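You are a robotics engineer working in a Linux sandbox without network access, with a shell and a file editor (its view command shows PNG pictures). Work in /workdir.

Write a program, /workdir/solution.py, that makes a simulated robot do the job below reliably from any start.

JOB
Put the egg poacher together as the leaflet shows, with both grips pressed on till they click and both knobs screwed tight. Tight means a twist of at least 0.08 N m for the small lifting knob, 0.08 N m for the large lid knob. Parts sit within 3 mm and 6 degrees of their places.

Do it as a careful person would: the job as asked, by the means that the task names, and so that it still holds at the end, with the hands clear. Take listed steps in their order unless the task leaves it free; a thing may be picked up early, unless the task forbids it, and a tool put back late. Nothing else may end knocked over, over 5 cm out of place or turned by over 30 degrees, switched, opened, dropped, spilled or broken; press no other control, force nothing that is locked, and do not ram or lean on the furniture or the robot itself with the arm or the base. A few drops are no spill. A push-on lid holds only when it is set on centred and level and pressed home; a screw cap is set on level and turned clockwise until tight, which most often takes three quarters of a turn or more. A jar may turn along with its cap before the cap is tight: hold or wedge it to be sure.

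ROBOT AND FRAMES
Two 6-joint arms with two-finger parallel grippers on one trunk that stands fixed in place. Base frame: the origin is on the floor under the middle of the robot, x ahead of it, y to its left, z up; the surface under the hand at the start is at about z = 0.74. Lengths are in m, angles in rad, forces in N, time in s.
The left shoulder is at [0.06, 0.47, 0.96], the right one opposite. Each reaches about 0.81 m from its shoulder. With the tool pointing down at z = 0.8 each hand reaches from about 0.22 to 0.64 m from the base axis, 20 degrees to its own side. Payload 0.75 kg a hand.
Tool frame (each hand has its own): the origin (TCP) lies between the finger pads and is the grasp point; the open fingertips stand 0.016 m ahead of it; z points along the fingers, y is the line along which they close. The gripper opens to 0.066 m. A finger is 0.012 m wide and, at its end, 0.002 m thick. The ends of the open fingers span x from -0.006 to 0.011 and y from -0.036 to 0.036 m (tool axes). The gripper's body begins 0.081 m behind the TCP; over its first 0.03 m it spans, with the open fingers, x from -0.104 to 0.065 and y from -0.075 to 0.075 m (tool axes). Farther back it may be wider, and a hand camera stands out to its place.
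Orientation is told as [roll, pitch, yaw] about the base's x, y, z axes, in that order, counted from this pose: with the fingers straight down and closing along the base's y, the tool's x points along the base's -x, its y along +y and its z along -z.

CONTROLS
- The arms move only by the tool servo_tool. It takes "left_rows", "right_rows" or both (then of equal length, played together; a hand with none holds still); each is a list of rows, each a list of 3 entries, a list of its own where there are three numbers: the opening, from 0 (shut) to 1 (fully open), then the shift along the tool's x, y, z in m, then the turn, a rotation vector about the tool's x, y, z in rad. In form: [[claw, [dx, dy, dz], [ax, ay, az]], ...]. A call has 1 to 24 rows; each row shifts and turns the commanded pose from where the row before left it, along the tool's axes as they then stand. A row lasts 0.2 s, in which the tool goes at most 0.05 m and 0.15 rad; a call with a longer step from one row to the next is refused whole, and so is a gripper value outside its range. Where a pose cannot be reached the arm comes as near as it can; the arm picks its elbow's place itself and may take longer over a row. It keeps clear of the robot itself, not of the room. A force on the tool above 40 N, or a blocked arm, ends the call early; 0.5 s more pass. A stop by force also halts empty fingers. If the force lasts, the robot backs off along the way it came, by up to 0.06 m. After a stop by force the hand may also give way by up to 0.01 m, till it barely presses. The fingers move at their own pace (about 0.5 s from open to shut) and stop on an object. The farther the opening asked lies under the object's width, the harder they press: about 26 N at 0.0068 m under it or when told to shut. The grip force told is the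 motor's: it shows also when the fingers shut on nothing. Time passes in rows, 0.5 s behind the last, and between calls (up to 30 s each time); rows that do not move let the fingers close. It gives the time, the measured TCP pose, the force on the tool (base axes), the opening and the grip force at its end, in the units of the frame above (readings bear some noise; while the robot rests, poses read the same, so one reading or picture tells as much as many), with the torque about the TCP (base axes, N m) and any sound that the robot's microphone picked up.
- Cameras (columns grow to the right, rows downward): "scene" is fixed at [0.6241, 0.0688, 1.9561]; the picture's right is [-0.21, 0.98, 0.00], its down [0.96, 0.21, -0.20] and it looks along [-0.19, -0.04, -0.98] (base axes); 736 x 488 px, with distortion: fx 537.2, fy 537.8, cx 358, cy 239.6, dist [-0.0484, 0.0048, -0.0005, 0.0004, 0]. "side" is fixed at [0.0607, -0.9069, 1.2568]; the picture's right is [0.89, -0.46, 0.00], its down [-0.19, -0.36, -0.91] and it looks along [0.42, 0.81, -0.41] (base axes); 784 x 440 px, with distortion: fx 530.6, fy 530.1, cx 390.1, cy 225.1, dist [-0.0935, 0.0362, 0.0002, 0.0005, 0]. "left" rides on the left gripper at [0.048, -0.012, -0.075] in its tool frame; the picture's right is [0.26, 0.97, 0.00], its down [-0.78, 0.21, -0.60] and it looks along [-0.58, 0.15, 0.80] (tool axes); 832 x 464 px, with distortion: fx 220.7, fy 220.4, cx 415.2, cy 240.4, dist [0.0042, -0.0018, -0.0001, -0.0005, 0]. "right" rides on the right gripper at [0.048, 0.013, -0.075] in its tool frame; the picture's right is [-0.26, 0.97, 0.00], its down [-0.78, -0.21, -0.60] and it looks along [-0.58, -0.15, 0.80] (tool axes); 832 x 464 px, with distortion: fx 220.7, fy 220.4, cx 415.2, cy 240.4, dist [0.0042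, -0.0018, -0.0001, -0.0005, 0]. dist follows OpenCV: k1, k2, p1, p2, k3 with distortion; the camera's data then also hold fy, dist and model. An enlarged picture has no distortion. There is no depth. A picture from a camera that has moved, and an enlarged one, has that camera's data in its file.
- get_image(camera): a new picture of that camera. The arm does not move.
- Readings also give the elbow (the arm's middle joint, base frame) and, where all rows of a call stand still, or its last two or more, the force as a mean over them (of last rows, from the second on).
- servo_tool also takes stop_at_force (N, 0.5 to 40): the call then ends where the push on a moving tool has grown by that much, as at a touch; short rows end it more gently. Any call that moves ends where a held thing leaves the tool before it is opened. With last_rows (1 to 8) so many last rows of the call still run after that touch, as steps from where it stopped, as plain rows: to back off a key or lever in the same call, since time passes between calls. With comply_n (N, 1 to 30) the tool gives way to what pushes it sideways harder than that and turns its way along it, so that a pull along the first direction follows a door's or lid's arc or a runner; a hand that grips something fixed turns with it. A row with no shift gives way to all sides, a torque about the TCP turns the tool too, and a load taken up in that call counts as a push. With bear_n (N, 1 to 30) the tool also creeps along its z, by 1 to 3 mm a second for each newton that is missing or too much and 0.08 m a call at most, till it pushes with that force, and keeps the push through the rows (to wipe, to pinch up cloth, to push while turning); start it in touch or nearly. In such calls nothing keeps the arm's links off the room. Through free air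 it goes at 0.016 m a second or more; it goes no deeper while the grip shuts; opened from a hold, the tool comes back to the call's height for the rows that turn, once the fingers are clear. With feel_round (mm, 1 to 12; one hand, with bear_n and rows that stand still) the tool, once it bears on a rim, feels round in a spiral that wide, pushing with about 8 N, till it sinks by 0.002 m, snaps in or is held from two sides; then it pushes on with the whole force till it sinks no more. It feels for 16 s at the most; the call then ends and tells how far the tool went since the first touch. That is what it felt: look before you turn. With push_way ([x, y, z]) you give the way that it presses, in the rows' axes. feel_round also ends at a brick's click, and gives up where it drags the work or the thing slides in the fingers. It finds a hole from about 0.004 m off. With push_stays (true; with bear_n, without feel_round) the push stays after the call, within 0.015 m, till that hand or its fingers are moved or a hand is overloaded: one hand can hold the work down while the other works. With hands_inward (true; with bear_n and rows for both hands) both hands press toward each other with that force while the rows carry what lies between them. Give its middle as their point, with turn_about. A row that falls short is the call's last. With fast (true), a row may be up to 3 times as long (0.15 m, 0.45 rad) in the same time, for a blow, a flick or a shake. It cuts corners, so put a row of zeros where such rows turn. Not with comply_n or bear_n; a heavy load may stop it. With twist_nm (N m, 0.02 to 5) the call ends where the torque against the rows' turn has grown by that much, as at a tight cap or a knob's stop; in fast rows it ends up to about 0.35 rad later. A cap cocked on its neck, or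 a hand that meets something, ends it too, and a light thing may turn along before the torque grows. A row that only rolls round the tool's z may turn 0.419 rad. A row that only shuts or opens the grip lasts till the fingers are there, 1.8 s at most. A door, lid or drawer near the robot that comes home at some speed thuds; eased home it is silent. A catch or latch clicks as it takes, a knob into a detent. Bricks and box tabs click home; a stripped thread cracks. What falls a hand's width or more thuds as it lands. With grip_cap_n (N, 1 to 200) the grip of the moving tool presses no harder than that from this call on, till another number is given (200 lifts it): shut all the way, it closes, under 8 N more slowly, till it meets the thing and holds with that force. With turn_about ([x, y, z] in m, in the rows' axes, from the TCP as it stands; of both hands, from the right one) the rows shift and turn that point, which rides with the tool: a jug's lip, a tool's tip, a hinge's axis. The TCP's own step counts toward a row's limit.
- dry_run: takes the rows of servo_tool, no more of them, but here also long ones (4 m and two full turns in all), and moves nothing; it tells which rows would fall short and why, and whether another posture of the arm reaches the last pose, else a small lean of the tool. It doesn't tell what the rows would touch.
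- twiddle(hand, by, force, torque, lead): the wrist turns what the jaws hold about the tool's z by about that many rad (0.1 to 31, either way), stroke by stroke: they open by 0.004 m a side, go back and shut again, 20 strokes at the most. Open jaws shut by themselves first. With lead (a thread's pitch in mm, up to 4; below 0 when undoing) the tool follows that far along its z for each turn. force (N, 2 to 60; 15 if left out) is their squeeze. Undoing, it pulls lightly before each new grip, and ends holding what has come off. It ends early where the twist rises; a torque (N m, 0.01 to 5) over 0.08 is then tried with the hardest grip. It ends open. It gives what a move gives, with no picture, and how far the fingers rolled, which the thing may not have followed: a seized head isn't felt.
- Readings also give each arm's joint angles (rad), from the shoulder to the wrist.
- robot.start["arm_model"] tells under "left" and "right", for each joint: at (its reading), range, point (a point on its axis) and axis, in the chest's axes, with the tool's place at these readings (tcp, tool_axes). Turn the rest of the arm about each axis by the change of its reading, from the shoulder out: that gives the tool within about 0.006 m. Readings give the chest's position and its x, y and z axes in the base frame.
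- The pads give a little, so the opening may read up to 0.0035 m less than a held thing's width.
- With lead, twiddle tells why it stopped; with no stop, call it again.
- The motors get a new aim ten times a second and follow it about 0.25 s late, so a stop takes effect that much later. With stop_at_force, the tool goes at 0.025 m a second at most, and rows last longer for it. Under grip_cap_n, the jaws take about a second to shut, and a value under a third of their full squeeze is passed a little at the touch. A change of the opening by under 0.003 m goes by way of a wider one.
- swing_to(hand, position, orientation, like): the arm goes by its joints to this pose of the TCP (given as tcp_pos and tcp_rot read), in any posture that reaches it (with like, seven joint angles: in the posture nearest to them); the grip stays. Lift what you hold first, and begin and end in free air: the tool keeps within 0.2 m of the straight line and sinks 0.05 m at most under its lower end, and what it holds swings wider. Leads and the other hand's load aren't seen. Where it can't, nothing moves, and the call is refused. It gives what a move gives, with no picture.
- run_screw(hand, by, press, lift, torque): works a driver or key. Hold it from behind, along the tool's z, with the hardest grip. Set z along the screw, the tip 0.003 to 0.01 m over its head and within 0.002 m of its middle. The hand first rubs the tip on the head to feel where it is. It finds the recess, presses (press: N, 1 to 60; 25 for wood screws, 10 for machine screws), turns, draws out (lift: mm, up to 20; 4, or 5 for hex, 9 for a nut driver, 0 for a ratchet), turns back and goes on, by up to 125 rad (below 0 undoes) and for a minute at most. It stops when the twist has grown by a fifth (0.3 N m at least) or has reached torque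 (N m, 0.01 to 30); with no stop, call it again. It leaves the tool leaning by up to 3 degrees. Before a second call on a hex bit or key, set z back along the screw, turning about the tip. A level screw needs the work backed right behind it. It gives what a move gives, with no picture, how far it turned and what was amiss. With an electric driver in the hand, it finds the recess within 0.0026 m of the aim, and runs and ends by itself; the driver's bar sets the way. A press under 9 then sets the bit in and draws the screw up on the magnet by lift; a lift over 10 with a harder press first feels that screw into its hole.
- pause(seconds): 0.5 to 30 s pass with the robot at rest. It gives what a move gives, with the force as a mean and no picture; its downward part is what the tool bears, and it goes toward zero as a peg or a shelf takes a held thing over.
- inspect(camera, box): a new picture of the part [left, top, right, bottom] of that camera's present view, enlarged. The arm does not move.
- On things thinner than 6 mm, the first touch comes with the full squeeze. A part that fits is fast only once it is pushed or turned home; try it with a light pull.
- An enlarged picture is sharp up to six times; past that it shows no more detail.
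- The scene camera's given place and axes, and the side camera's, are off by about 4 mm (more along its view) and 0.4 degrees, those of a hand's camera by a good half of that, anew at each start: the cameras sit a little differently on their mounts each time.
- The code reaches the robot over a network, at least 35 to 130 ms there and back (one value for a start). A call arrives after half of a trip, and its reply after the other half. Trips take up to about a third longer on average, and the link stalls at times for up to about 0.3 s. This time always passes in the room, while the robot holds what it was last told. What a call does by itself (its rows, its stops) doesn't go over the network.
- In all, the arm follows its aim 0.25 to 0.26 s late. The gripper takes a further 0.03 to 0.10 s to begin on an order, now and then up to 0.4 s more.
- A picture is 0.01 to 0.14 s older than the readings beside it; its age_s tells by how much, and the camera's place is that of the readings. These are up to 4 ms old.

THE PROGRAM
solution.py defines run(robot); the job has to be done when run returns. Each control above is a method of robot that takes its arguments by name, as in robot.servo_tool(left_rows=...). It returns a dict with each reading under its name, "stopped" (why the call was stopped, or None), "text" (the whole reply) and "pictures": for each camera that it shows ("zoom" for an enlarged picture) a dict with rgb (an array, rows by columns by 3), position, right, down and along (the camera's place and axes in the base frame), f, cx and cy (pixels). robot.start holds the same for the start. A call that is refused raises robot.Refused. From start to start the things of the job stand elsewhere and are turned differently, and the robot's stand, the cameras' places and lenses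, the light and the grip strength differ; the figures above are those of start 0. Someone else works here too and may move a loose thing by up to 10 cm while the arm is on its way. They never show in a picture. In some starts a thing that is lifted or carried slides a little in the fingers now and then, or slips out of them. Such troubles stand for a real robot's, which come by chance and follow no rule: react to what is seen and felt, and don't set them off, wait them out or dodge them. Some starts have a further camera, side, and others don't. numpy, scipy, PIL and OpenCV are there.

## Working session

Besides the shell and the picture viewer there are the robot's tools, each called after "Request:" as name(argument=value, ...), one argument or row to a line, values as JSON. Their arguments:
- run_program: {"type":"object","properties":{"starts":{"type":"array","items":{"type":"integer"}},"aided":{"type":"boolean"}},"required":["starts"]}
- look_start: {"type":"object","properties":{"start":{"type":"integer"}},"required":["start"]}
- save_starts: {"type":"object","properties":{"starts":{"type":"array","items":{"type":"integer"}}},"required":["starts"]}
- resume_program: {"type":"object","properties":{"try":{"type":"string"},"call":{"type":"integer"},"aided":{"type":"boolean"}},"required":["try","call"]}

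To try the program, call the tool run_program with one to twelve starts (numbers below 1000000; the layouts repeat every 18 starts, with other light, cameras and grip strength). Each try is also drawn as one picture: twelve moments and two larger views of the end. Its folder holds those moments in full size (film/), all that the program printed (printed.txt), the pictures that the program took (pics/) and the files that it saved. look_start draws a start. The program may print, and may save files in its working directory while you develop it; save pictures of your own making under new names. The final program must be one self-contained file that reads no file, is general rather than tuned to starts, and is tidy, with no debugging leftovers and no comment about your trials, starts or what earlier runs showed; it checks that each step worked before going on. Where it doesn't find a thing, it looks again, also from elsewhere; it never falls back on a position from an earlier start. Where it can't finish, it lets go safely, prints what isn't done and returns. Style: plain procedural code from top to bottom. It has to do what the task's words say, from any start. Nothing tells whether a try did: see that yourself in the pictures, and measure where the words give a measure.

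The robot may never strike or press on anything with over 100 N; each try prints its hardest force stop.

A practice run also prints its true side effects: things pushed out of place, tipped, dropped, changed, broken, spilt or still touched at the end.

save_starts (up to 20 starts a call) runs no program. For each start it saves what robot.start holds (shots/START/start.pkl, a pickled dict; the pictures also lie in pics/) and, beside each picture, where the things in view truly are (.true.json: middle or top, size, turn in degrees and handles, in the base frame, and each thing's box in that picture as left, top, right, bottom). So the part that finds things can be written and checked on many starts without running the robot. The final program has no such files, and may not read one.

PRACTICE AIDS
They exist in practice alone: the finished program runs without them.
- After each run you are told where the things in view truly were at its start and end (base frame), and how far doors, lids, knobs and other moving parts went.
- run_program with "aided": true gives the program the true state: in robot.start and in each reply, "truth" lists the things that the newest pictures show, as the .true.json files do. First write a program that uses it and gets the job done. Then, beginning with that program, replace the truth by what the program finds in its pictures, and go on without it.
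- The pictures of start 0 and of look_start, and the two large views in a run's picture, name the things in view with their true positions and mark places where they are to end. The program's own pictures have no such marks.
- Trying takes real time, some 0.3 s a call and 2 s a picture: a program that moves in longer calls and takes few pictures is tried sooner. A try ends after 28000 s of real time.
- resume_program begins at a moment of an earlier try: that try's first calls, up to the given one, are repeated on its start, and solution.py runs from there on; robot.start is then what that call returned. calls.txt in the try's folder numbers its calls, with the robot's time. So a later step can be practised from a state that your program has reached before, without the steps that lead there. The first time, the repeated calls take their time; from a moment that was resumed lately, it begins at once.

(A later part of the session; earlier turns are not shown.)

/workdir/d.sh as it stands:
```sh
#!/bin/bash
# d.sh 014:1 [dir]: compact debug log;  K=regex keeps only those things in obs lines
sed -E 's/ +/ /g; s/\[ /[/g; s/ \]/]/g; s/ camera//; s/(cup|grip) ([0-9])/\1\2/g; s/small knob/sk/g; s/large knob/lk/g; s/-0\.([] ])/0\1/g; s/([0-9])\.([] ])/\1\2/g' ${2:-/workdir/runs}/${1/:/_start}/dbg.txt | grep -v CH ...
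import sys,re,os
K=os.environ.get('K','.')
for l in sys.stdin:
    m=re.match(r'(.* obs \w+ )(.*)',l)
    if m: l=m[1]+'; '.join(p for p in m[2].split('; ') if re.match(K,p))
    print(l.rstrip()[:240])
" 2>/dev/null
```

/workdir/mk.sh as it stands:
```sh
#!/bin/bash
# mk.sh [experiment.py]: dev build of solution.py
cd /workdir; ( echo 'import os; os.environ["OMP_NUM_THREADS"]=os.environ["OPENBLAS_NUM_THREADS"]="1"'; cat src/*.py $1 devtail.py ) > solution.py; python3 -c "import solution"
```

```bash
cd /workdir && cat src/h_find.py src/i_hands.py
```

```text
# ---------------------------------------------------------------- finding the parts

GOOD_FIT = 0.88
YAWS = {"board": np.arange(-6, 6.1, 0.5), "pan": range(-90, 90, 2), "plate": range(-30, 30, 2), "lid": range(1),
        "grip": range(-90, 90, 5), "cup": range(0, 360, 5), "small knob": range(1), "large knob": range(1)}

# The tilts (degrees) in which a part that has fallen over looks different from above.
FALLEN = {"grip": [90], "cup": [164], "small knob": [90], "large knob": [90]}

# Where the left hand stands for each new look (the right one opposite), and the cameras that look.
LOOKOUTS = [((0.1, 0.2, 1.08), ["scene"]), ((0.28, 0.42, 1.08), ["scene", *HANDS]), ((0.42, 0.2, 1.02), HANDS)]


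def placings(shot, kind, poses, span, step, taken=()):
    """Slides a part's outline over the picture around each pose; returns where each fits best, the best first."""
    form, camera, found = SHAPES[kind], pose_of(shot["camera"]), []
    shifts = grid(*2 * [np.arange(-span, span + step / 2, step)])
    distance = np.median([length(pose[:3, 3] - camera[:3, 3]) for pose in poses])
    reach = max(0.6 * step * shot["focal"][0] / distance, 1)
    maps = near_edge_maps(shot, reach)
    for pose in poses:
        view = inverse(camera) @ pose
        eye, middle = inverse(view)[:3, 3], carry(view, form["middle"])
        lines = shape_lines(form, eye, min(form["radius"] / 7, 0.017))
        shown = ~shape_hides(form, eye, lines[0] + 0.4 * MM * lines[2])
        points, ways, outs, outline = (part[shown] for part in lines)
        pixels, along, out = (project(shot, carry(view, points + MM * way)) for way in (0, ways, outs))
        normals = unit((along - pixels)[:, ::-1] * [1, -1])
        normals *= np.sign(np.sum(normals * (out - pixels), 1))[:, None]
        moves = project(shot, middle + shifts @ camera[:3, :3]) - project(shot, middle)
        scores = np.sum(line_scores(shot, maps, pixels + moves[:, None], normals, form["tint"], outline, reach) - 0.2, 1)
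        for place in taken:
            scores[length((pose[:3, 3] + shifts - along_sight(shot, place, pose[2, 3]))[:, :2]) < 0.7 * form["radius"]] = 0
        found.append((scores.max(), shifted(pose, shifts[scores.argmax()])))
    return [pose for _, pose in sorted(found, key=lambda pair: -pair[0])]


def along_sight(shot, place, height):
    """The point at this height that lies in line with the place, seen from the camera."""
    ray = place - place_of(shot["camera"])
    return place + ray * (height - place[2]) / ray[2]


def turned_about_middle(kind, pose, vector):
    middle = frame(SHAPES[kind]["middle"])
    return nudged(pose @ middle, np.r_[0, 0, 0, vector]) @ inverse(middle)


def spun(kind, pose, skip):
    """The pose turned about the part's middle in all ways that make it look different."""
    axis, yaws = (pose[:3, 2], YAWS[kind]) if tilt(pose) < TIPPED else (UP, range(0, 360, 5))
    return [turned_about_middle(kind, pose, yaw * DEG * axis) for yaw in yaws[::skip]]


def candidates(overview, name, taken):
    """Poses where a part may be, the likeliest first."""
    kind, size, found = KIND[name], SHAPES[KIND[name]]["radius"], []
    skip = {"board": 1, "pan": 45, "plate": 8, "grip": 4}.get(kind, 99)
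    tiles = grid(np.arange(0.27, 0.8, 0.12), np.arange(-0.6, 0.61, 0.12), TABLE_Z if kind == "board" else BOARD_Z)
    poses = [pose for tile in tiles if abs(tile[1]) < 0.66 - size for pose in spun(kind, frame(tile), skip)]
    for pose in placings(overview, kind, poses, 0.06, 5 * MM, taken):
        if len(found) < 5 and all(length(pose[:3, 3] - other[:3, 3]) > 0.03 for other in found):
            found.append(pose)
    if name in belief["lost"]:
        x, y, _ = belief["lost"][name][:3, 3]
        poses = [pose for z in (0.01, 0.035, 0.06) for lean in grid(*2 * [(-0.22, 0, 0.22)])
                 for pose in spun(kind, frame([x, y, BOARD_Z + z], turn(lean)), skip // 2)]
        found.insert(0, placings(overview, kind, poses, 0.09, 4 * MM, [] if name in LARGE else taken)[0])
    return found


def footing(shot, name, pose):
    """The pose moved along the line of sight until the part rests on what is under it, and how uneven that is."""
    heights, points = relief(standing(name), -1), SURFACES[KIND[name]] @ pose[:3, :3].T
    for height in np.arange(TABLE_Z + 0.15, TABLE_Z - MM / 2, -MM) - points[:, 2].min():
        place = along_sight(shot, pose[:3, 3], height)
        if np.any(points[:, 2] + height < heights[cells(points + place)] + MM / 2):
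            break
    foot = place + points[points[:, 2] < points[:, 2].min() + 5 * MM + 0.2 * SHAPES[KIND[name]]["radius"]]
    floors = np.append(heights[cells(foot + 4 * MM * unit(foot - foot.mean(0)))], foot[:, 2].min())
    return frame(place, pose[:3, :3]), min(np.ptp(floors), 0.045)


def lean_spread(name, step):
    return DEG + min(0.5 * step / SHAPES[KIND[name]]["radius"], 14 * DEG)


def believe_seen(camera, name, pose, lean, depth):
    """Believes in a part where a camera shows it, but for its lean and its distance from that camera."""
    seen, slack = inverse(pose_of(camera)) @ pose, max(1.5 * MM, SHAPES[KIND[name]]["radius"] / 100)
    believe(name, seen, np.zeros(6), camera)
    belief["cov"][SLOT[name], SLOT[name]][:3, :3] += np.outer(*2 * [depth * unit(seen[:3, 3])])
    hand_over(name, None, [slack, slack, slack, 0, 0, 0])
    turns = lever(-pose[:3, :3] @ SHAPES[KIND[name]]["middle"])[:, 3:] * [lean, lean, 3 * DEG]
    belief["cov"][SLOT[name], SLOT[name]] += turns @ turns.T


def match(shot, name, guess):
    """Tries the ways in which a part may lie near the guess; returns the best fit and its pose."""
    kind, before, best = KIND[name], snapshot(), (0, guess)
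    for tip in [0] + FALLEN.get(kind, []):
        pose = turned_about_middle(kind, level(guess), -tip * DEG * level(guess)[:3, 1]) if tip else guess
        for skip, span, stride in ((3, 15 * MM, 2.5 * MM), (1, 1.2 * MM, 0.6 * MM)):
            rested, step = footing(shot, name, pose)
            pose = placings(shot, kind, spun(kind, pose if name in LARGE else rested, skip), span, stride)[0]
            believe_seen(shot["camera"], name, pose, lean_spread(name, step), 0.012)
            fit, pose = try_fit(shot, name)
            recall(before)
        if fit > best[0] + 0.04 * (kind != "grip"):
            best = fit, pose
        if fit > GOOD_FIT + 0.1 * (kind == "grip"):
            break
    return best


def find(camera, overview, name, best=0.6):
    """Looks closely at the likely places of a part, and believes in the one that fits best, if one fits."""
    size, found = SHAPES[KIND[name]]["radius"], None
    taken = [place_of(other) for other in known() if other != name
             and (KIND[other] == KIND[name] or {name, other} <= {*LARGE} or {name, other} <= {*FASTENED})
             and other not in riders(name)]
    for guess in candidates(overview, name, taken):
        fit, pose = match(overview if name == "board" else close_up(camera, name, guess), name, guess)
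        dbg("  cand", name, "%.2f" % fit, np.round(pose[:3, 3] / MM), round(tilt(pose) / DEG))
        if fit > best and (name in LARGE or all(length(pose[:3, 3] - place) > size / 2 for place in taken)):
            best, found = fit, pose
        if best > (GOOD_FIT if name in belief["lost"] else 0.78):
            break
    if found is not None:
        if name in known(LARGE):
            period = {"pan": np.pi, "plate": np.pi / 3, "lid": DEG}[name]
            found = found @ frame(axes=turn_z(period * round((heading(pose_of(name)) - heading(found)) / period)))
        rested, step = footing(overview, name, found)
        flat, flat_step = footing(overview, name, level(found))
        believe_seen(overview["camera"], name, rested, lean_spread(name, step), 0.1)
        if flat_step < MM and tilt(found) < 4 * DEG:
            filter_update(locate(name)[1][2:5], gap(rested, flat)[2:5], [0.3 * MM, 0.1 * DEG, 0.1 * DEG])
        else:
            filter_update(locate(name)[1][2:3], np.zeros(1), [MM + step / 3])
    dbg("find", name, "%.2f" % best, None if found is None else (np.round(place_of(name) / MM), round(heading(found) / DEG), round(tilt(found) / DEG), round(step / MM)))


def survey(*needed):
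    """Finds, with the arms out of the way, the parts that are missing or not where they were last seen."""
    for place, cameras in LOOKOUTS:
        for hand in HANDS:
            park(hand, place)
        for camera in cameras:
            overview, loose = look(camera), [name for name in known(THINGS[1:]) if not belief["holder"][name]]
            for name in THINGS:
                if name not in known() and (name == "board" or "board" in known()):
                    find(camera, overview, name)
            for name in loose if camera == "scene" else []:
                doubt(name, LOOSE)
                fit = try_fit(close_up(camera, name, pose_of(name)), name)[0]
                if fit < 0.72:
                    find(camera, overview, name, max(fit + 0.1, 0.7))
        if len(known(needed)) == len(needed):
            return
    raise Mishap("cannot see the " + ", ".join(name for name in needed if name not in known()))


def slot_faces(shot, name):
    """For each long face of a grip that a picture shows well: its outward normal, and how clearly a slot is in it.

    The face looks different just inside and just outside each end of a slot.
    """
    pose, middle, faces = pose_of(name), SHAPES["grip"]["middle"], []
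    view = inverse(pose_of(shot["camera"])) @ pose
    for out in np.array([(13, 0, 0), (-13, 0, 0), (0, 0, 11), (0, 0, -11)]) * MM:
        across = np.linspace(-6, 6, 25)[:, None] * MM * np.cross(unit(out), [0, 1, 0])
        pixels = project(shot, carry(view, middle + out + across + grid([0], (-0.025, -0.017, 0.017, 0.025))[:, None]))
        if unit(out) @ unit((inverse(view)[:3, 3] - middle - out) * [1, 0, 1]) > 0.3 and inside(shot, pixels).all():
            light = np.log(sample(cv2.blur(shot["image"][..., 0], (3, 3)), pixels) + 8)
            darker = light[[0, 3]] - light[[1, 2]]
            faces.append((pose[:3, :3] @ unit(out), np.min(darker.max(1) - np.median(darker, 1))))
    return faces


# ---------------------------------------------------------------- taking parts and putting them down

# How each kind of part is lowered onto its seat, and any part onto the board: the heights (mm) at which it is lined
# up, the one at which it strikes if it is off, the one that it has to reach, and the pushes (N) that take it there.
DESCENTS = {"grip": ((19, 15.5), 13, 0, (5, 9, 13, 17)), "cup": ((30, 15, 7), 7, 1, (0,)),
            "plate": ((27, 20), 15, 0, (3,)), "lid": ((20, 11), 7, 0, (3,)), "board": ((18, 10), 10, 0, (0,)),
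            "small knob": ((16, 12), 9.5, 5.5, (4,)), "large knob": ((16, 12), 9.5, 5.5, (4,))}

# Where a part is tried, one spot after the other, around the place where its seat is believed to be.
PECKS = [0.45 * MM * np.sqrt(max(count - 1, 0)) * turn_z(2.4 * count)[:, 0] for count in range(18)]


def nearby(point):
    return [name for name in known(THINGS[1:]) if length((place_of(name) - point)[:2]) < 0.28]


def glance(hand, *names, closely=False):
    """Fits all that is near to pictures from the hand, and from above if a large part is named; returns the views."""
    views, near = [], nearby(place_of(hand))
    for name in [name for name in names if name in LARGE][:1]:
        views.append(observe(close_up("scene", name, pose_of(name)), near))
    views.append(observe(look(hand), near + [hand]))
    if closely:
        views.append(observe(look_closely(hand, carry(pose_of(hand), FINGERTIP) - 0.012 * UP, 0.045), near + [hand]))
    return views


def expect(views, *names):
    for name in known(names):
        if fit_of(name, *views, unseen=1) < 0.42:
            raise Mishap(f"the {name} is not where it should be")


def examine(hand, name):
    """Looks at a part that is to be taken, allowing that a cup's tab or a knob's foot may point another way."""
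    kind = KIND[name]
    doubt(name, LOOSE)
    views = glance(hand, name)
    if name in CUPS + KNOBS and fit_of(name, *views) > 0.3:
        shot = close_up(hand, name, pose_of(name))
        fit, before = try_fit(shot, name)[0], snapshot()
        if name in CUPS:
            other = placings(shot, kind, spun(kind, pose_of(name), 1), 0, 1.5 * MM)[0]
        else:
            other = turned_about_middle(kind, pose_of(name), np.pi * pose_of(name)[:3, 0])
        change = inverse(pose_of(name)) @ other
        belief["value"][name] = belief["value"][name] @ change
        doubt(name, LOOSE)
        better = try_fit(shot, name)[0] if length(turn_vector(change[:3, :3])) > 6 * DEG else 0
        dbg("  other", name, "%.2f %.2f" % (fit, better), np.round(turn_vector(change[:3, :3]) / DEG))
        if better < fit + (0.04 if name in CUPS else 0.1):
            recall(before)
        views = [observe(shot, [name])]
    if fit_of(name, *views) < POOR_FIT:
        forget(name)
        raise Mishap(f"the {name} is not where it was")


def held_by(hand):
    return [name for name in known() if belief["holder"][name] == hand]


def holds(hand, name):
    return -3.6 * MM < grip_width(hand) - width_of(name) < 2 * MM and grip_width(hand) > 1.5 * MM


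def take(hand, name, hold):
    """Picks the part up in this hold and lifts it a little."""
    planned = pose_of(name)
    park(OTHER[hand])
    travel(hand, backed(planned @ hold, 0.06), opening=opening_at(name, planned @ hold))
    for height in (0.024, 0.02):
        examine(hand, name)
        change = gap(planned, pose_of(name))
        if length(change[:3]) > 0.015 or length(change[3:]) > 15 * DEG:
            raise Mishap(f"the {name} lies otherwise than planned")
        settle(hand, backed(pose_of(name) @ hold, height), 5 * MM)
    settle(hand, pose_of(name) @ hold, 1.3 * MM)
    drive[hand]["load width"] = width_of(name)
    hand_over(name, hand, HANDLED)
    play(hand, [], opening=0)
    if holds(hand, name):
        go(hand, shifted(pose_of(hand), 0.02 * UP), 0.01)
    if not holds(hand, name):
        raise Mishap(f"the fingers missed the {name}")
    check_load(hand, name)


def check_load(hand, name, base=None, closely=False):
    """Sees how the part sits in the fingers now, and where its base is."""
    doubt(name, SLIDING)
    expect(glance(hand, name, base, closely=closely), name, base)


def opening_at(name, pose):
    """An opening that frees the part and keeps the fingers off its neighbours."""
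    around = obstacles(name)
    roomy = [spare for spare in (16 * MM, 11 * MM) if clearance(pose, width_of(name) + spare, around)[0] > 1.9 * MM]
    return width_of(name) + max(roomy, default=7 * MM)


def withdraw(hand):
    go(hand, within_reach(hand, backed(pose_of(hand), 0.045)), 0.012)


def jostled(base):
    """Allows for the base, and what it stands on, having been pushed a little."""
    while base:
        doubt(base, LOOSE)
        base = belief["holder"][base]


def convey(hand, name, goal):
    """Carries a part to the goal, no higher than it takes to clear what stands on the way."""
    heights, corners = relief(standing(name), 6), hand_solids(width_of(name))["corners"]
    points = np.concatenate([sheet_points(solid[face], 0.02) for solid in corners for face in BLOCK_FACES]
                            + [carry(belief["value"][name], skin(KIND[name])[::5])])
    path = [pose_of(hand), *map(off_walls, straight_path(hand, pose_of(hand), goal, 0.02))]
    levels = [pose[2, 3] + max(0, 0.018 + np.max(heights[cells(swept)] - swept[:, 2]))
              for pose in path for swept in [carry(pose, points)]]
    levels = np.minimum(np.maximum.accumulate(levels), np.maximum.accumulate(levels[::-1])[::-1])
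    stops = [within_reach(hand, shifted(pose, (levels[max(index - 1, 0):index + 2].max() - pose[2, 3]) * UP))
             for index, pose in enumerate(path)]
    follow(hand, [joints_for(hand, pose) for a, b in zip([path[0], *stops], [*stops, goal])
                  for pose in straight_path(hand, a, b, 0.025)])


def lower(hand, name, base, seat):
    """Brings a held part onto a seat on its base, or with no base to a pose in the world.

    Where it strikes instead of going in, it is lifted, looked at and tried again a little to the side.
    """
    heights, mouth, depth, pushes = DESCENTS[KIND[name] if base else "board"]

    def place(height, shift=0):
        return shifted((level(pose_of(base)) if base else frame()) @ seat, height * MM * UP + shift)

    def tool(height, shift=0):
        return place(height, shift) @ inverse(belief["value"][name])

    def height_now():
        return (place_of(name)[2] - place(0)[2, 3]) / MM

    convey(hand, name, tool(heights[0] + 15))
    check_load(hand, name, base)
    drive["heard"] = ""
    for shift in PECKS:
        go(hand, tool(heights[0]), 0.008)
        check_load(hand, name, base, closely=name in FASTENED)
        for height in heights[1:]:
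            settle(hand, tool(height, shift), 1.2 * MM if base else 3 * MM, place(height, shift)[:3, 3])
        rep("lined", hand, name, place(0))
        for height in (mouth - 3, mouth - 4.5):
            if height_now() > mouth - 1.8 and push_felt(hand) < 7:
                go(hand, tool(height, shift), 0.002, place(height, shift)[:3, 3], push=0)
                rep("enter", hand, name, place(0))
        jostled(base)
        if height_now() > mouth - 1.8 and base:
            continue
        for push in pushes:
            if "snap" not in drive["heard"] and push_felt(hand) < 18:
                go(hand, tool(depth, shift), 0.003, place(depth, shift)[:3, 3], push=push)
                rep("push%d" % push, hand, name, place(0))
        if "snap" in drive["heard"] or not base:
            return
        check_load(hand, name, base, closely=name in FASTENED)
        rep("seated", hand, name, place(0))
        if name not in GRIPS and height_now() < depth + 2.2:
            return
    raise Mishap(f"the {name} does not go in")


def deliver(hand, name, hold, base, seat):
    if name not in held_by(hand):
        take(hand, name, hold)
    dbg("inhand", gap(inverse(hold), belief["value"][name]) / UN, grip_width(hand))
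    lower(hand, name, base, seat)
    jostled(base)
    opening = opening_at(name, pose_of(hand))
    hand_over(name, base, HANDLED)
    if "snap" in drive["heard"] and name in GRIPS:
        believe(name, seat, np.repeat([0.15 * MM, 0.2 * DEG], 3), base)
    if not base:
        forget(name)
    play(hand, [], opening=opening)
    withdraw(hand)


def put_on_board(name, seats=()):
    cost, hand, hold, goal = plan_rest(name, seats)
    dbg("REST", name, hand, "cost %.1f" % cost, goal[:3, 3] / MM, round(tilt(pose_of(name)) / DEG), round(tilt(goal) / DEG))
    if cost > USABLE:
        raise Mishap(f"no hand can move the {name}")
    deliver(hand, name, hold, None, goal)
    survey(name)


def recover():
    """Frees the hands that hold nothing and finds all parts anew."""
    for hand in HANDS:
        for name in held_by(hand):
            if not holds(hand, name):
                forget(name)
        if not held_by(hand) and drive[hand]["opening"] == 0:
            play(hand, [], opening=grip_width(hand) + 0.01)
        if not held_by(hand) and place_of(hand)[2] < TRAVEL_Z:
            withdraw(hand)
    survey()
```

```bash
cd /workdir && cat src/j_job.py devtail.py replay.py
```

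```text
# ---------------------------------------------------------------- the job

# For each kind of part: what it sits on, how far out and how high (mm), in which directions and turned by how much.
SEATS = {"grip": ("pan", 150, 50.7, (0, 180), (0, 180)),
         "plate": ("pan", 0, 47.1, range(0, 360, 15), (0,)),
         "small knob": ("plate", 0, 15.2, range(0, 360, 15), (0,)),
         "cup": ("plate", 76, -24.4, range(30, 360, 60), (0,)),
         "lid": ("pan", 0, 56.5, range(0, 360, 15), (0,)),
         "large knob": ("lid", 0, 60.8, range(0, 360, 15), (0,))}
THREAD_LENGTH = 6 * MM
TIGHT_TWIST = 0.16
ATTEMPTS = 10


def free_seats(name):
    """The part's base, and the poses in its frame where the part may sit."""
    base, out, height, ways, spins = SEATS[KIND[name]]
    seats = [frame(axes=turn_z(way * DEG)) @ frame([out * MM, 0, height * MM], turn_z(spin * DEG))
             for way in ways for spin in spins]
    taken = [belief["value"][other] for other in known()
             if other != name and KIND[other] == KIND[name] and mounted(other)]
    return base, [seat for seat in seats if all(length(seat[:3, 3] - pose[:3, 3]) > 0.02 for pose in taken)]


def seat_poses(name):
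    base, seats = free_seats(name)
    return [level(pose_of(base)) @ seat for seat in seats]


def mounted(name):
    return belief["holder"][name] == SEATS[KIND[name]][0]


def seat_miss(name):
    """How far a part is beside and above its nearest seat, and how far it is tilted and turned from it."""
    miss = min((gap(seat, pose_of(name)) for seat in seat_poses(name)),
               key=lambda miss: length(miss[:3]) + 0.01 * length(miss[3:]))
    return np.array([length(miss[:2]), miss[2], length(miss[3:5]), abs(miss[5])])


def set_on(name, limits, biases=0):
    """Takes a part to a seat, by way of the board if need be, and checks it against the limits of its seat_miss."""
    cost, hand, hold, index = plan_move(name, seat_poses(name), biases)
    if cost > 2 * EASY:
        put_on_board(name, seat_poses(name))
        stand_upright(name)
        cost, hand, hold, index = plan_move(name, seat_poses(name), biases)
    if cost > USABLE:
        raise Mishap(f"no hand can bring the {name} to its place")
    dbg("PLAN", name, hand, "cost %.1f pitch %.0f" % (cost, np.arctan2(-hold[2, 0], -hold[2, 2]) / DEG))
    base, seats = free_seats(name)
    deliver(hand, name, hold, base, seats[index])
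    fit = fit_of(name, *glance(hand, base), unseen=1)
    dbg("MISS", name, seat_miss(name) / UN[1:5], drive["heard"])
    if name not in GRIPS and (fit < 0.42 or np.any(np.abs(seat_miss(name)) > np.multiply(limits, [MM, MM, DEG, DEG]))):
        hand_over(name, None, HANDLED)
        if fit < 0.6:
            forget(name)
        raise Mishap(f"the {name} does not sit in its place")


def get_bearings():
    """Finds the parts, and learns from a few views how each arm is bent."""
    survey("board", *LARGE)
    for hand in HANDS:
        for place, yaw in (((0.32, 0.22, 1.06), 0), ((0.4, 0.3, 0.93), 0.6), ((0.42, 0.2, 0.92), -2.0)):
            travel(hand, tool_pose(np.array(place) * [1, SIDE[hand], 1], yaw * SIDE[hand]), opening=FULL_OPENING)
            glance(hand)
        park(hand)


def find_slot(name):
    """Looks at both sides of a grip, and settles in which face its slot is."""
    faces = []
    for side in (-1, 1):
        cost, hand, pose = plan_view(name, UP + 0.7 * side * np.cross(pose_of(name)[:3, 1], UP))
        dbg("VIEW", name, hand, "cost %.1f" % cost, pose[:3, 3])
        if cost < EASY:
            park(OTHER[hand])
            travel(hand, pose, opening=FULL_OPENING)
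            examine(hand, name)
            faces += slot_faces(close_up(hand, name, pose_of(name)), name)
    dbg("FACES", [(f.round(1).tolist(), round(float(c), 2)) for f, c in faces])
    pose = pose_of(name)

    def likelihood(roll):
        slot = -(pose[:3, :3] @ turn([0, roll, 0]))[:, 2]
        return sum(2.5 * clear - 0.4 for out, clear in faces if out @ slot > 0.7) - 0.1 * slot[2] + 0.15 * np.cos(2 * roll)

    pose = turned_about_middle("grip", pose, max(np.radians([0, 90, 180, 270]), key=likelihood) * pose[:3, 1])
    belief["value"][name] = pose @ frame(axes=turn_z(np.pi * (pose[2, 0] < -0.7)))


def stand_upright(name):
    """Finds a part if it is missing, and rights it if it has fallen over."""
    if name not in known():
        survey(name)
    for _ in range(6):
        if name in GRIPS and belief["holder"][name] is None:
            find_slot(name)
        if not posture(name):
            return
        put_on_board(name)
    raise Mishap(f"the {name} does not stay upright")


def fit_grip(name):
    if not mounted(name):
        stand_upright(name)
        set_on(name, (3, 3, 6, 6))


def fit_cover(name):
    """Lays the plate or the lid into the pan."""
    if not mounted(name):
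        stand_upright(name)
        set_on(name, (4, 2.5, 1.5, 180))


def stroke(name, plan, angle, shift, push, **options):
    """Grips a mounted knob, turns it clockwise while shifting it a little, and brings the open hand back.

    Returns how far the hand turned, and whether the twist stopped it.
    """
    hand, pitch, first, _ = plan

    def track(centre, start, end, shift):
        shares = np.linspace(0, 1, int(abs(end - start) / 0.135) + 3)[1:]
        return [joints_for(hand, frame(centre + share * shift) @ hold_pose(name, start + share * (end - start), pitch))
                for share in shares]

    centre = place_of(name)
    settle(hand, frame(centre) @ hold_pose(name, first, pitch), 2.5 * MM)
    before = pose_of(hand)
    reply = follow(hand, track(centre, first, first - angle, shift), push, opening=0, **options)
    turned, gripped = -gap(before, pose_of(hand))[5], holds(hand, name)
    centre[:2] = (pose_of(hand) @ inverse(hold_pose(name, 0, pitch)))[:2, 3]
    follow(hand, track(centre, first - turned, first, 0 * UP), opening=width_of(name) + 14 * MM)
    dbg("stroke %.0f of %.0f" % (turned / DEG, angle / DEG), reply[hand + "_force"], reply[hand + "_ft_torque"], reply[hand + "_grip_width"])
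    return turned, gripped and bool(reply["stopped"])


def reach_knob(name):
    """Brings the open hand that turns this knob best around it, and returns the plan for its strokes."""
    plan = hand, pitch, first, _ = plan_strokes(name)
    dbg("STROKES", hand, np.array(plan[1:]) / DEG)
    park(OTHER[hand])
    travel(hand, frame(place_of(name) + 0.03 * UP) @ hold_pose(name, first, pitch), place_of(name)[2] + 0.08,
           opening=width_of(name) + 14 * MM)
    expect(glance(hand, "pan"), "pan")
    settle(hand, frame(place_of(name) + 0.018 * UP) @ hold_pose(name, first, pitch), 4 * MM)
    return plan


def rescue_knob(name):
    """Takes the plate out again if the knob has fallen through it, and the knob out of the pan."""
    def in_pan():
        return length((place_of(name) - place_of("pan"))[:2]) < 0.11 and belief["holder"][name] is None

    if mounted("plate") and (name not in known() or in_pan() and relief(standing(name), 1)[
            cells(carry(pose_of(name), SHAPES[name]["middle"]))] < place_of("plate")[2]):
        if name in known():
            forget(name)
        put_on_board("plate", seat_poses("plate"))
    stand_upright(name)
    if in_pan() and not mounted("plate"):
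        put_on_board(name, seat_poses("plate"))
        stand_upright(name)
    fit_cover("plate")


def fit_knob(name):
    base, _, height, _, _ = SEATS[name]
    if not mounted(name):
        if base == "plate":
            rescue_knob(name)
        stand_upright(name)
        set_on(name, (3, 8.5, 8, 180))
        believe(name, frame((height * MM + np.clip(seat_miss(name)[1], 0, THREAD_LENGTH)) * UP),
                [0.1 * MM, 0.1 * MM, MM, 0.1 * DEG, 0.1 * DEG, 0], base)
    plan = hand, _, first, last = reach_knob(name)
    anchor, stops = place_of("pan"), 0
    for _ in range(40):
        home = seat_miss(name)[1] < 0.8 * MM
        shift = np.clip((anchor - place_of(name)) * [1, 1, 0], -2.5 * MM, 2.5 * MM)
        _, stopped = stroke(name, plan, first - last, shift, 2 + 2 * home, **{"twist_nm": TIGHT_TWIST} if home else {})
        stops += stopped
        jostled(base)
        doubt(name, [0, 0, 0.4 * MM, 0, 0, 0])
        doubt(base, [0, 0, 0, 0, 0, 15 * DEG * home])
        views = glance(hand, base)
        expect(views, "pan")
        if fit_of(name, *views, unseen=1) < 0.3:
            forget(name)
            raise Mishap(f"the {name} came off its stud")
        dbg("gap %.2f" % (seat_miss(name)[1] / MM), "base", seat_miss(base) / UN[1:5], "pan", (place_of("pan") - anchor) / MM)
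        if stops == 2:
            return withdraw(hand)
    raise Mishap(f"the {name} does not get tight")


def turn_cover(knob, angle):
    """Turns the plate or the lid clockwise by its knob, and leaves it in the middle of the pan."""
    name = SEATS[knob][0]
    goal = heading(belief["value"][name]) - angle
    plan = hand, _, first, last = reach_knob(knob)
    for count in range(10):
        offset = (place_of("pan") - place_of(name)) * [1, 1, 0]
        if angle < 1.5 * DEG and length(offset) < (1.2 + count / 4) * MM:
            break
        turned, _ = stroke(knob, plan, np.clip(angle - 3 * DEG * (angle > 12 * DEG), 0, first - last), offset, 0)
        belief["value"][name] = nudged(belief["value"][name], np.r_[0, 0, 0, 0, 0, -turned])
        jostled(name)
        doubt(name, [0, 0, 0, 0, 0, 5 * DEG])
        expect(glance(hand, name), name)
        angle -= turned
        if name == "plate":
            angle += wrapped(heading(belief["value"][name]) - goal - angle)
        dbg(name, "left %.1f" % (angle / DEG), seat_miss(name) / UN[1:5])
    withdraw(hand)
    glance(hand, name)


def plate_skew():
    """How far the plate has to turn clockwise for its holes to stand to the grips as in the leaflet."""
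    return (heading(belief["value"]["plate"]) + 2.5 * DEG) % (60 * DEG) - 2.5 * DEG


def askew_cups():
    return [name for name in CUPS if not mounted(name) or np.any(seat_miss(name) > [2.3 * MM, 2 * MM, 3 * DEG, 3.5 * DEG])]


def fit_cups():
    """Fills the holes that the hands reach, and turns the plate on for the others, until all sits true."""
    for _ in range(24):
        skew, loose = plate_skew(), [name for hand in HANDS for name in held_by(hand)] or askew_cups()
        if (skew > 2.5 * DEG or seat_miss("plate")[0] > 2.2 * MM) and not any(map(held_by, HANDS)):
            turn_cover("small knob", skew)
            continue
        if not loose:
            return
        for name in loose:
            stand_upright(name)
        # The far holes come first, since the near ones stay within reach when the plate turns.
        biases = {name: [-10 * seat[0, 3] for seat in seat_poses(name)] for name in loose}
        plans = {name: plan_move(name, seat_poses(name), biases[name]) for name in loose}
        name = min(loose, key=lambda name: plans[name][0] + 1.5 * (plans[name][1] == "right"))
        dbg("CUPS", {n: (round(p[0], 1), p[1]) for n, p in plans.items()})
        reachable = hold_costs(name, hold_choices(name), seat_poses(name), 4 * MM).min() < EASY
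        if plans[name][0] > 2 * EASY and (mounted(name) or not reachable) and belief["holder"][name] not in HANDS:
            turn_cover("small knob", skew + 60 * DEG)
            continue
        set_on(name, (4, 3, 5, 20), biases[name])
    raise Mishap("the cups do not sit true")


def centre_lid():
    if seat_miss("lid")[0] > 1.2 * MM:
        turn_cover("large knob", 10 * DEG)
    if seat_miss("lid")[0] > 2.2 * MM:
        raise Mishap("the lid is off centre")


STEPS = [("finding the parts", get_bearings),
         ("pressing on the first grip", fit_grip, "grip 1"),
         ("pressing on the second grip", fit_grip, "grip 2"),
         ("laying in the cup plate", fit_cover, "plate"),
         ("screwing on the lifting knob", fit_knob, "small knob"),
         ("setting in the cups", fit_cups),
         ("putting on the lid", fit_cover, "lid"),
         ("screwing on the lid knob", fit_knob, "large knob"),
         ("centring the lid", centre_lid)]


def persist(step, *names):
    """Does a step; after a mishap it looks at everything anew and tries again."""
    for attempts_left in reversed(range(ATTEMPTS)):
        try:
            if attempts_left < ATTEMPTS - 1:
                recover()
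            return step(*names)
        except Mishap as mishap:
            dbg("MISHAP", mishap)
            if not attempts_left:
                raise
            print(f"Trying again: {mishap}.")


def clear_hands():
    for hand in HANDS:
        try:
            for name in held_by(hand):
                put_on_board(name)
            if drive[hand]["opening"] == 0:
                play(hand, [], opening=grip_width(hand) + 0.01)
            park(hand)
        except Mishap as mishap:
            print(f"The {hand} hand is not clear: {mishap}.")


def run(robot):
    start_belief(robot.start)
    start_drive(robot)
    for index, (_, step, *names) in enumerate(STEPS):
        try:
            persist(step, *names)
        except (Mishap, robot.Refused) as trouble:
            print(f"Stopped: {trouble}. Not done: {', '.join(entry[0] for entry in STEPS[index:])}.")
            break
    else:
        print("The poacher is put together.")
    clear_hands()


# ---- development wrapper
import pickle, time, traceback, os, copy
np.set_printoptions(precision=2, suppress=True, linewidth=200)
UN = np.repeat([MM, DEG], 3)
DEV = {"n": 0, "truth": []}
TK={'poaching pan':'pan','cup plate':'plate','poaching cup':'cup','poacher lid':'lid','pan grip':'grip','small lifting knob':'small knob','large lid knob':'large knob','long beech board':'board'}
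def dbg(*a):
    with open("dbg.txt", "a") as f: print("[%d %.0fs]" % (DEV["n"], belief["reading"]["time_s"] if belief else 0), *a, file=f)
def _pack(r):
    r = dict(r)
    if r.get("pictures"): r["pictures"] = {k: dict(p, rgb=cv2.imencode(".png", p["rgb"])[1]) for k, p in r["pictures"].items()}
    return r
class Proxy:
    def __init__(s, robot):
        s.robot, s.start, s.Refused = robot, robot.start, robot.Refused
        s.f = open("rec.pkl", "wb"); pickle.dump(("start", {}, _pack(robot.start)), s.f)
    def __getattr__(s, name):
        def call(**kw):
            DEV["n"] += 1
            r = getattr(s.robot, name)(**kw)
            pickle.dump((name, kw, _pack(r)), s.f); s.f.flush()
            extra = [x for x in r["text"].split("\n") if not x.startswith(("left_", "right_", "chest", "time", "taken", "left joints allow", "right joints allow", "stops so far", "stopped")) and "of its own" not in x]
            if extra or r["stopped"]: dbg("  >>", name, r["stopped"], extra)
            if r.get("pictures") and "truth" in r: DEV["truth"] = r["truth"]
            return r
        return call
def truth_init(truth):
    for t in truth:
        n = [n for n in THINGS if KIND[n] == TK[t['name']] and n not in belief["value"]][0]
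        R = turn_z((t['yaw']+90*('board' in t['name']))*DEG) @ turn([0, np.pi/2*(t['tilt'] == 90), 0]); loose = 0 < t['tilt'] < 80
        T = frame(np.array(t['centre']) - R @ UP*t['size'][2]/2, R)
        if t['tilt'] == 0: T[2, 3] = t['foot_top_z'][0]
        believe(n, T, [1*MM+loose*4*MM]*2+[(3 if loose else 0.3)*MM]+[(5 if loose else 0.1)*DEG]*2+[1*DEG])
def rep(tag,h,n,goal): dbg(tag,'d',np.round(gap(goal,pose_of(n))/UN,1),'F',belief['reading'][h+'_force'],belief['reading'][h+'_ft_torque'],'w',grip_width(h))
def zoomat(cam,p,size):
    robot=drive['robot']
    if cam not in DEV: DEV[cam]=robot.get_image(camera=cam)['pictures'][cam]
    pic=DEV[cam]; sh=make_shot('scene',pic); q=carry(inverse(camera_pose(pic)),p); c=project(sh,q); r=size/q[2]*sh['focal'][0]*np.array([1.5,1])
    robot.inspect(camera=cam,box=[int(x) for x in np.r_[np.maximum(c-r,0),np.minimum(c+r,sh['size'])]])
def calibrate(robot):
    start_belief(robot.start); start_drive(robot); truth_init(robot.start['truth'])
    for h in HANDS: observe(make_shot(h,robot.start['pictures'][h]),THINGS[1:]+[h])
    for h in HANDS: park(h)
    for h in HANDS:
        for p,y in(([0.4,0.3,0.92],0.6),([0.42,0.2,0.9],-2.0)):
            travel(h,tool_pose(np.array(p)*[1,SIDE[h],1],y*SIDE[h]),0.9); glance(h)
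        park(h)
def checkpoint(name):
    state = dict(belief={k: v for k, v in belief.items() if k != "reading"}, drive={k: v for k, v in drive.items() if k != "robot"})
    pickle.dump(state, open("ck_%s.pkl" % name, "wb")); dbg("CHECKPOINT", name, "call", DEV["n"])
def restore(robot, path, n=0):
    DEV["n"] = n
    state = pickle.load(open(path, "rb")); belief.update(state["belief"], reading=robot.start); start_drive(robot); d=state["drive"]; drive.update(d if "left" in d else {h: dict(drive[h], aim=d["aim"][h], opening=d["opening"][h], way=d["way"][h]) for h in HANDS}); take_reading(robot.start)
def save_overlay(shot, lines, label):
    im = np.uint8(255*(shot['image'][:, :, ::-1]/255).clip(0, 1)**0.75).copy()
    for n, l in lines.items():
        for p, w in zip(l['pixels'], l['on edge']):
            cv2.circle(im, tuple(np.int32(p*16)), 10, (0, 255, 0) if w > 0.25 else (255, 0, 255), -1, cv2.LINE_AA, 4)
    os.makedirs("ov", exist_ok=True); cv2.imwrite("ov/%03d.jpg" % DEV["n"], im, [1, 92])
_observe = observe
def observe(shot, names):
    before = {n: pose_of(n) for n in names}; L = _observe(shot, names)
    dbg("  obs", shot["camera"][:5].strip() + "Z" * (not shot["dist"].any()), "; ".join("%s %.2f/%d" % (n, l["on edge"].mean(), 10*l["share"]) + (" d%s" % np.round(gap(before[n], pose_of(n))/UN, 1) if np.abs(gap(before[n], pose_of(n))/UN).max() > 0.8 else "") for n, l in L.items()))
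    save_overlay(shot, L, "")
    return L
_persist = persist
def persist(step, *names):
    dbg("STEP", step.__name__, *names); checkpoint("%s%s" % (step.__name__, "".join(names).replace(" ", "")))
    if step.__name__ in globals().get("STOP_AT", ()): raise Mishap("dev stop")
    return _persist(step, *names)
def resume_at(robot, run, ck, n):
    import glob
    restore(robot, glob.glob('/workdir/runs/%s/ck_%s.pkl' % (run, ck))[0], n)
    k = [i for i, e in enumerate(STEPS) if e[1].__name__ + "".join(e[2:]).replace(" ", "") == ck][0]
    try:
        for e in STEPS[k:]: persist(*e[1:])
    except Mishap as m: print(m)
    clear_hands()
_run = run
def run(robot):
    t = time.time(); c = time.process_time()
    try: _run(Proxy(robot))
    except Exception: dbg(traceback.format_exc()); print(traceback.format_exc()[-600:])
    try: dbg("FINAL", "; ".join("%s %s" % (n, np.round(seat_miss(n) / UN[1:5], 1)) for n in THINGS[2:] if mounted(n)), "skew %.1f" % (plate_skew() / DEG))
    except Exception: pass
    dbg("END real %.0f cpu %.0f" % (time.time()-t, time.process_time()-c))
"""replay.py RUN [hook.py]: runs the current src on the recorded replies of a run; log in /tmp/rp/RUN/dbg.txt"""
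import sys, os, glob, pickle, shutil
os.environ['OMP_NUM_THREADS']='1'; os.environ['OPENBLAS_NUM_THREADS']='1'
for _f in sorted(glob.glob('/workdir/src/*.py'))+['/workdir/devtail.py']: exec(compile(open(_f).read(),_f,'exec'))
def records(path):
    f=open(glob.glob('/workdir/runs/'+path)[0]+'/rec.pkl','rb'); out=[]
    while True:
        try: out.append(pickle.load(f))
        except Exception: return out
def unpacked(r):
    return dict(r,pictures={k:dict(p,rgb=cv2.imdecode(p['rgb'],1)) for k,p in r['pictures'].items()}) if r.get('pictures') else r
class End(BaseException): pass
def key(kw):
    h=[k for k in kw if k.endswith('_rows')][0]; return h, kw[h][0][0]==0
class Replay:
    class Refused(Exception): pass
    def __init__(s,recs,last=10**9): s.recs=recs[:last+1]; s.i=0; s.start=s.last=unpacked(recs[0][2]); s.key=None; s.off=0
    def step(s):
        s.i+=1; DEV['n']=s.i+s.off
        if s.i>=len(s.recs): raise End
        n,kw,r=s.recs[s.i]
        if n=='servo_tool': s.last=r; s.key=key(kw)
        return unpacked(r)
    def peek(s):
        if s.i+1>=len(s.recs): raise End
        return s.recs[s.i+1]
    def servo_tool(s,**kw):
        if key(kw)!=s.key:
            while s.peek()[0]=='servo_tool' and key(s.peek()[1])!=key(kw): take_reading(s.step())
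        if s.peek()[0]=='servo_tool' and key(s.peek()[1])==key(kw): return s.step()
        return s.last
    def get_image(s,camera):
        while not(s.peek()[0]=='get_image' and s.peek()[1]['camera']==camera):
            n=s.peek()[0]; r=s.step()
            if n=='servo_tool': take_reading(r)
        return s.step()
    def inspect(s,camera,box):
        j=s.i+1; best=None
        for k in list(range(s.i+1,min(s.i+30,len(s.recs))))+list(range(s.i,0,-1))[:30]:
            if s.recs[k][0]=='inspect' and all(s.recs[m][0]=='inspect' for m in range(min(k,s.i+1),max(k,s.i)+1)):
                d=np.abs(np.array(s.recs[k][1]['box'])-box).sum()
                if best is None or d<best[0]: best=d,k
        if best is None: raise End
        if best[1]>s.i: s.i=best[1]; DEV['n']=s.i+s.off
        return unpacked(s.recs[best[1]][2])
Proxy=lambda r:r
def replay(name,last=10**9):
    name=name.replace(':','_start')
    d='/tmp/rp/'+name; shutil.rmtree(d,ignore_errors=True); os.makedirs(d); os.chdir(d); DEV['n']=0
    try: run(Replay(records(name),last))
    except End: pass
if __name__=='__main__':
    if len(sys.argv)>2 and sys.argv[2].endswith('.py'): exec(open('/workdir/'+sys.argv[2]).read())
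    else: replay(sys.argv[1],*map(int,sys.argv[2:]))
```

```bash
cd /workdir && time timeout 550 python3 replay.py 014:15 140; K='xxx' ./d.sh 014:15 /tmp/rp | grep -v ' obs ' | tail -70
```

```text
[0 0s] STEP get_bearings
[3 6s] cand board 0.81 [530 24 742] 1
[3 6s] find board 0.81 (array([525., 24., 740]), 0, 1, 0)
[4 6s] cand pan 0.96 [573 25 756] 0
[4 6s] find pan 0.96 (array([572., 25., 752]), -90, 0, 0)
[5 6s] cand plate 0.90 [600 437 757] 0
[5 6s] find plate 0.90 (array([599., 439., 752]), 2, 0, 12)
[6 6s] cand lid 0.95 [614 -347 756] 0
[6 6s] find lid 0.95 (array([614., -348., 752]), 0, 0, 12)
[7 6s] cand grip1 0.97 [364 506 762] 90
[7 6s] find grip1 0.97 (array([361., 510., 752]), 98, 90, 0)
[8 6s] cand grip2 0.99 [383 -445 753] 14
[8 6s] find grip2 0.99 (array([380., -447., 746]), -61, 14, 0)
[9 6s] cand cup1 0.95 [527 261 756] 1
[9 6s] find cup1 0.95 (array([525., 260., 752]), -98, 1, 0)
[10 6s] cand cup2 0.98 [379 -199 756] 0
[10 6s] find cup2 0.98 (array([377., -200., 752]), -30, 0, 12)
[11 6s] cand cup3 1.00 [400 -292 756] 0
[11 6s] find cup3 1.00 (array([399., -292., 752]), -90, 0, 0)
[12 6s] cand cup4 0.95 [399 304 756] 1
[12 6s] find cup4 0.95 (array([399., 304., 752]), -61, 1, 0)
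[13 6s] cand cup5 0.82 [367 175 756] 0
[13 6s] find cup5 0.82 (array([365., 176., 752]), -111, 0, 12)
[14 6s] cand cup6 0.99 [401 -92 755] 1
[14 6s] find cup6 0.99 (array([401., -91., 752]), -89, 1, 0)
[15 6s] cand sk 0.95 [627 225 756] 0
[15 6s] find sk 0.95 (array([627., 226., 752]), 0, 0, 0)
[16 6s] cand lk 0.88 [365 -5 757] 1
[16 6s] find lk 0.88 (array([363., -5., 752]), 0, 1, 12)
[30 45s] STEP fit_grip grip1
[30 45s] VIEW grip1 left cost 0.2 [0.37 0.44 0.84]
[33 50s] VIEW grip1 left cost 33.0 [0.35 0.56 0.84]
[33 50s] FACES [([-0.0, 0.0, 1.0], 0.03), ([0.1, -1.0, 0.0], 0.64)]
[33 50s] REST grip1 left cost 0.1 [406.29 404.12 761.17] 90 40
[41 61s] inhand [-1.79 0.02 1.12 -0.77 2.09 -1.45] 0.0209
real	0m15.422s
user	0m14.979s
sys	0m0.415s
```

```bash
cd /workdir && ./mk.sh
```

```text
(no output)
```

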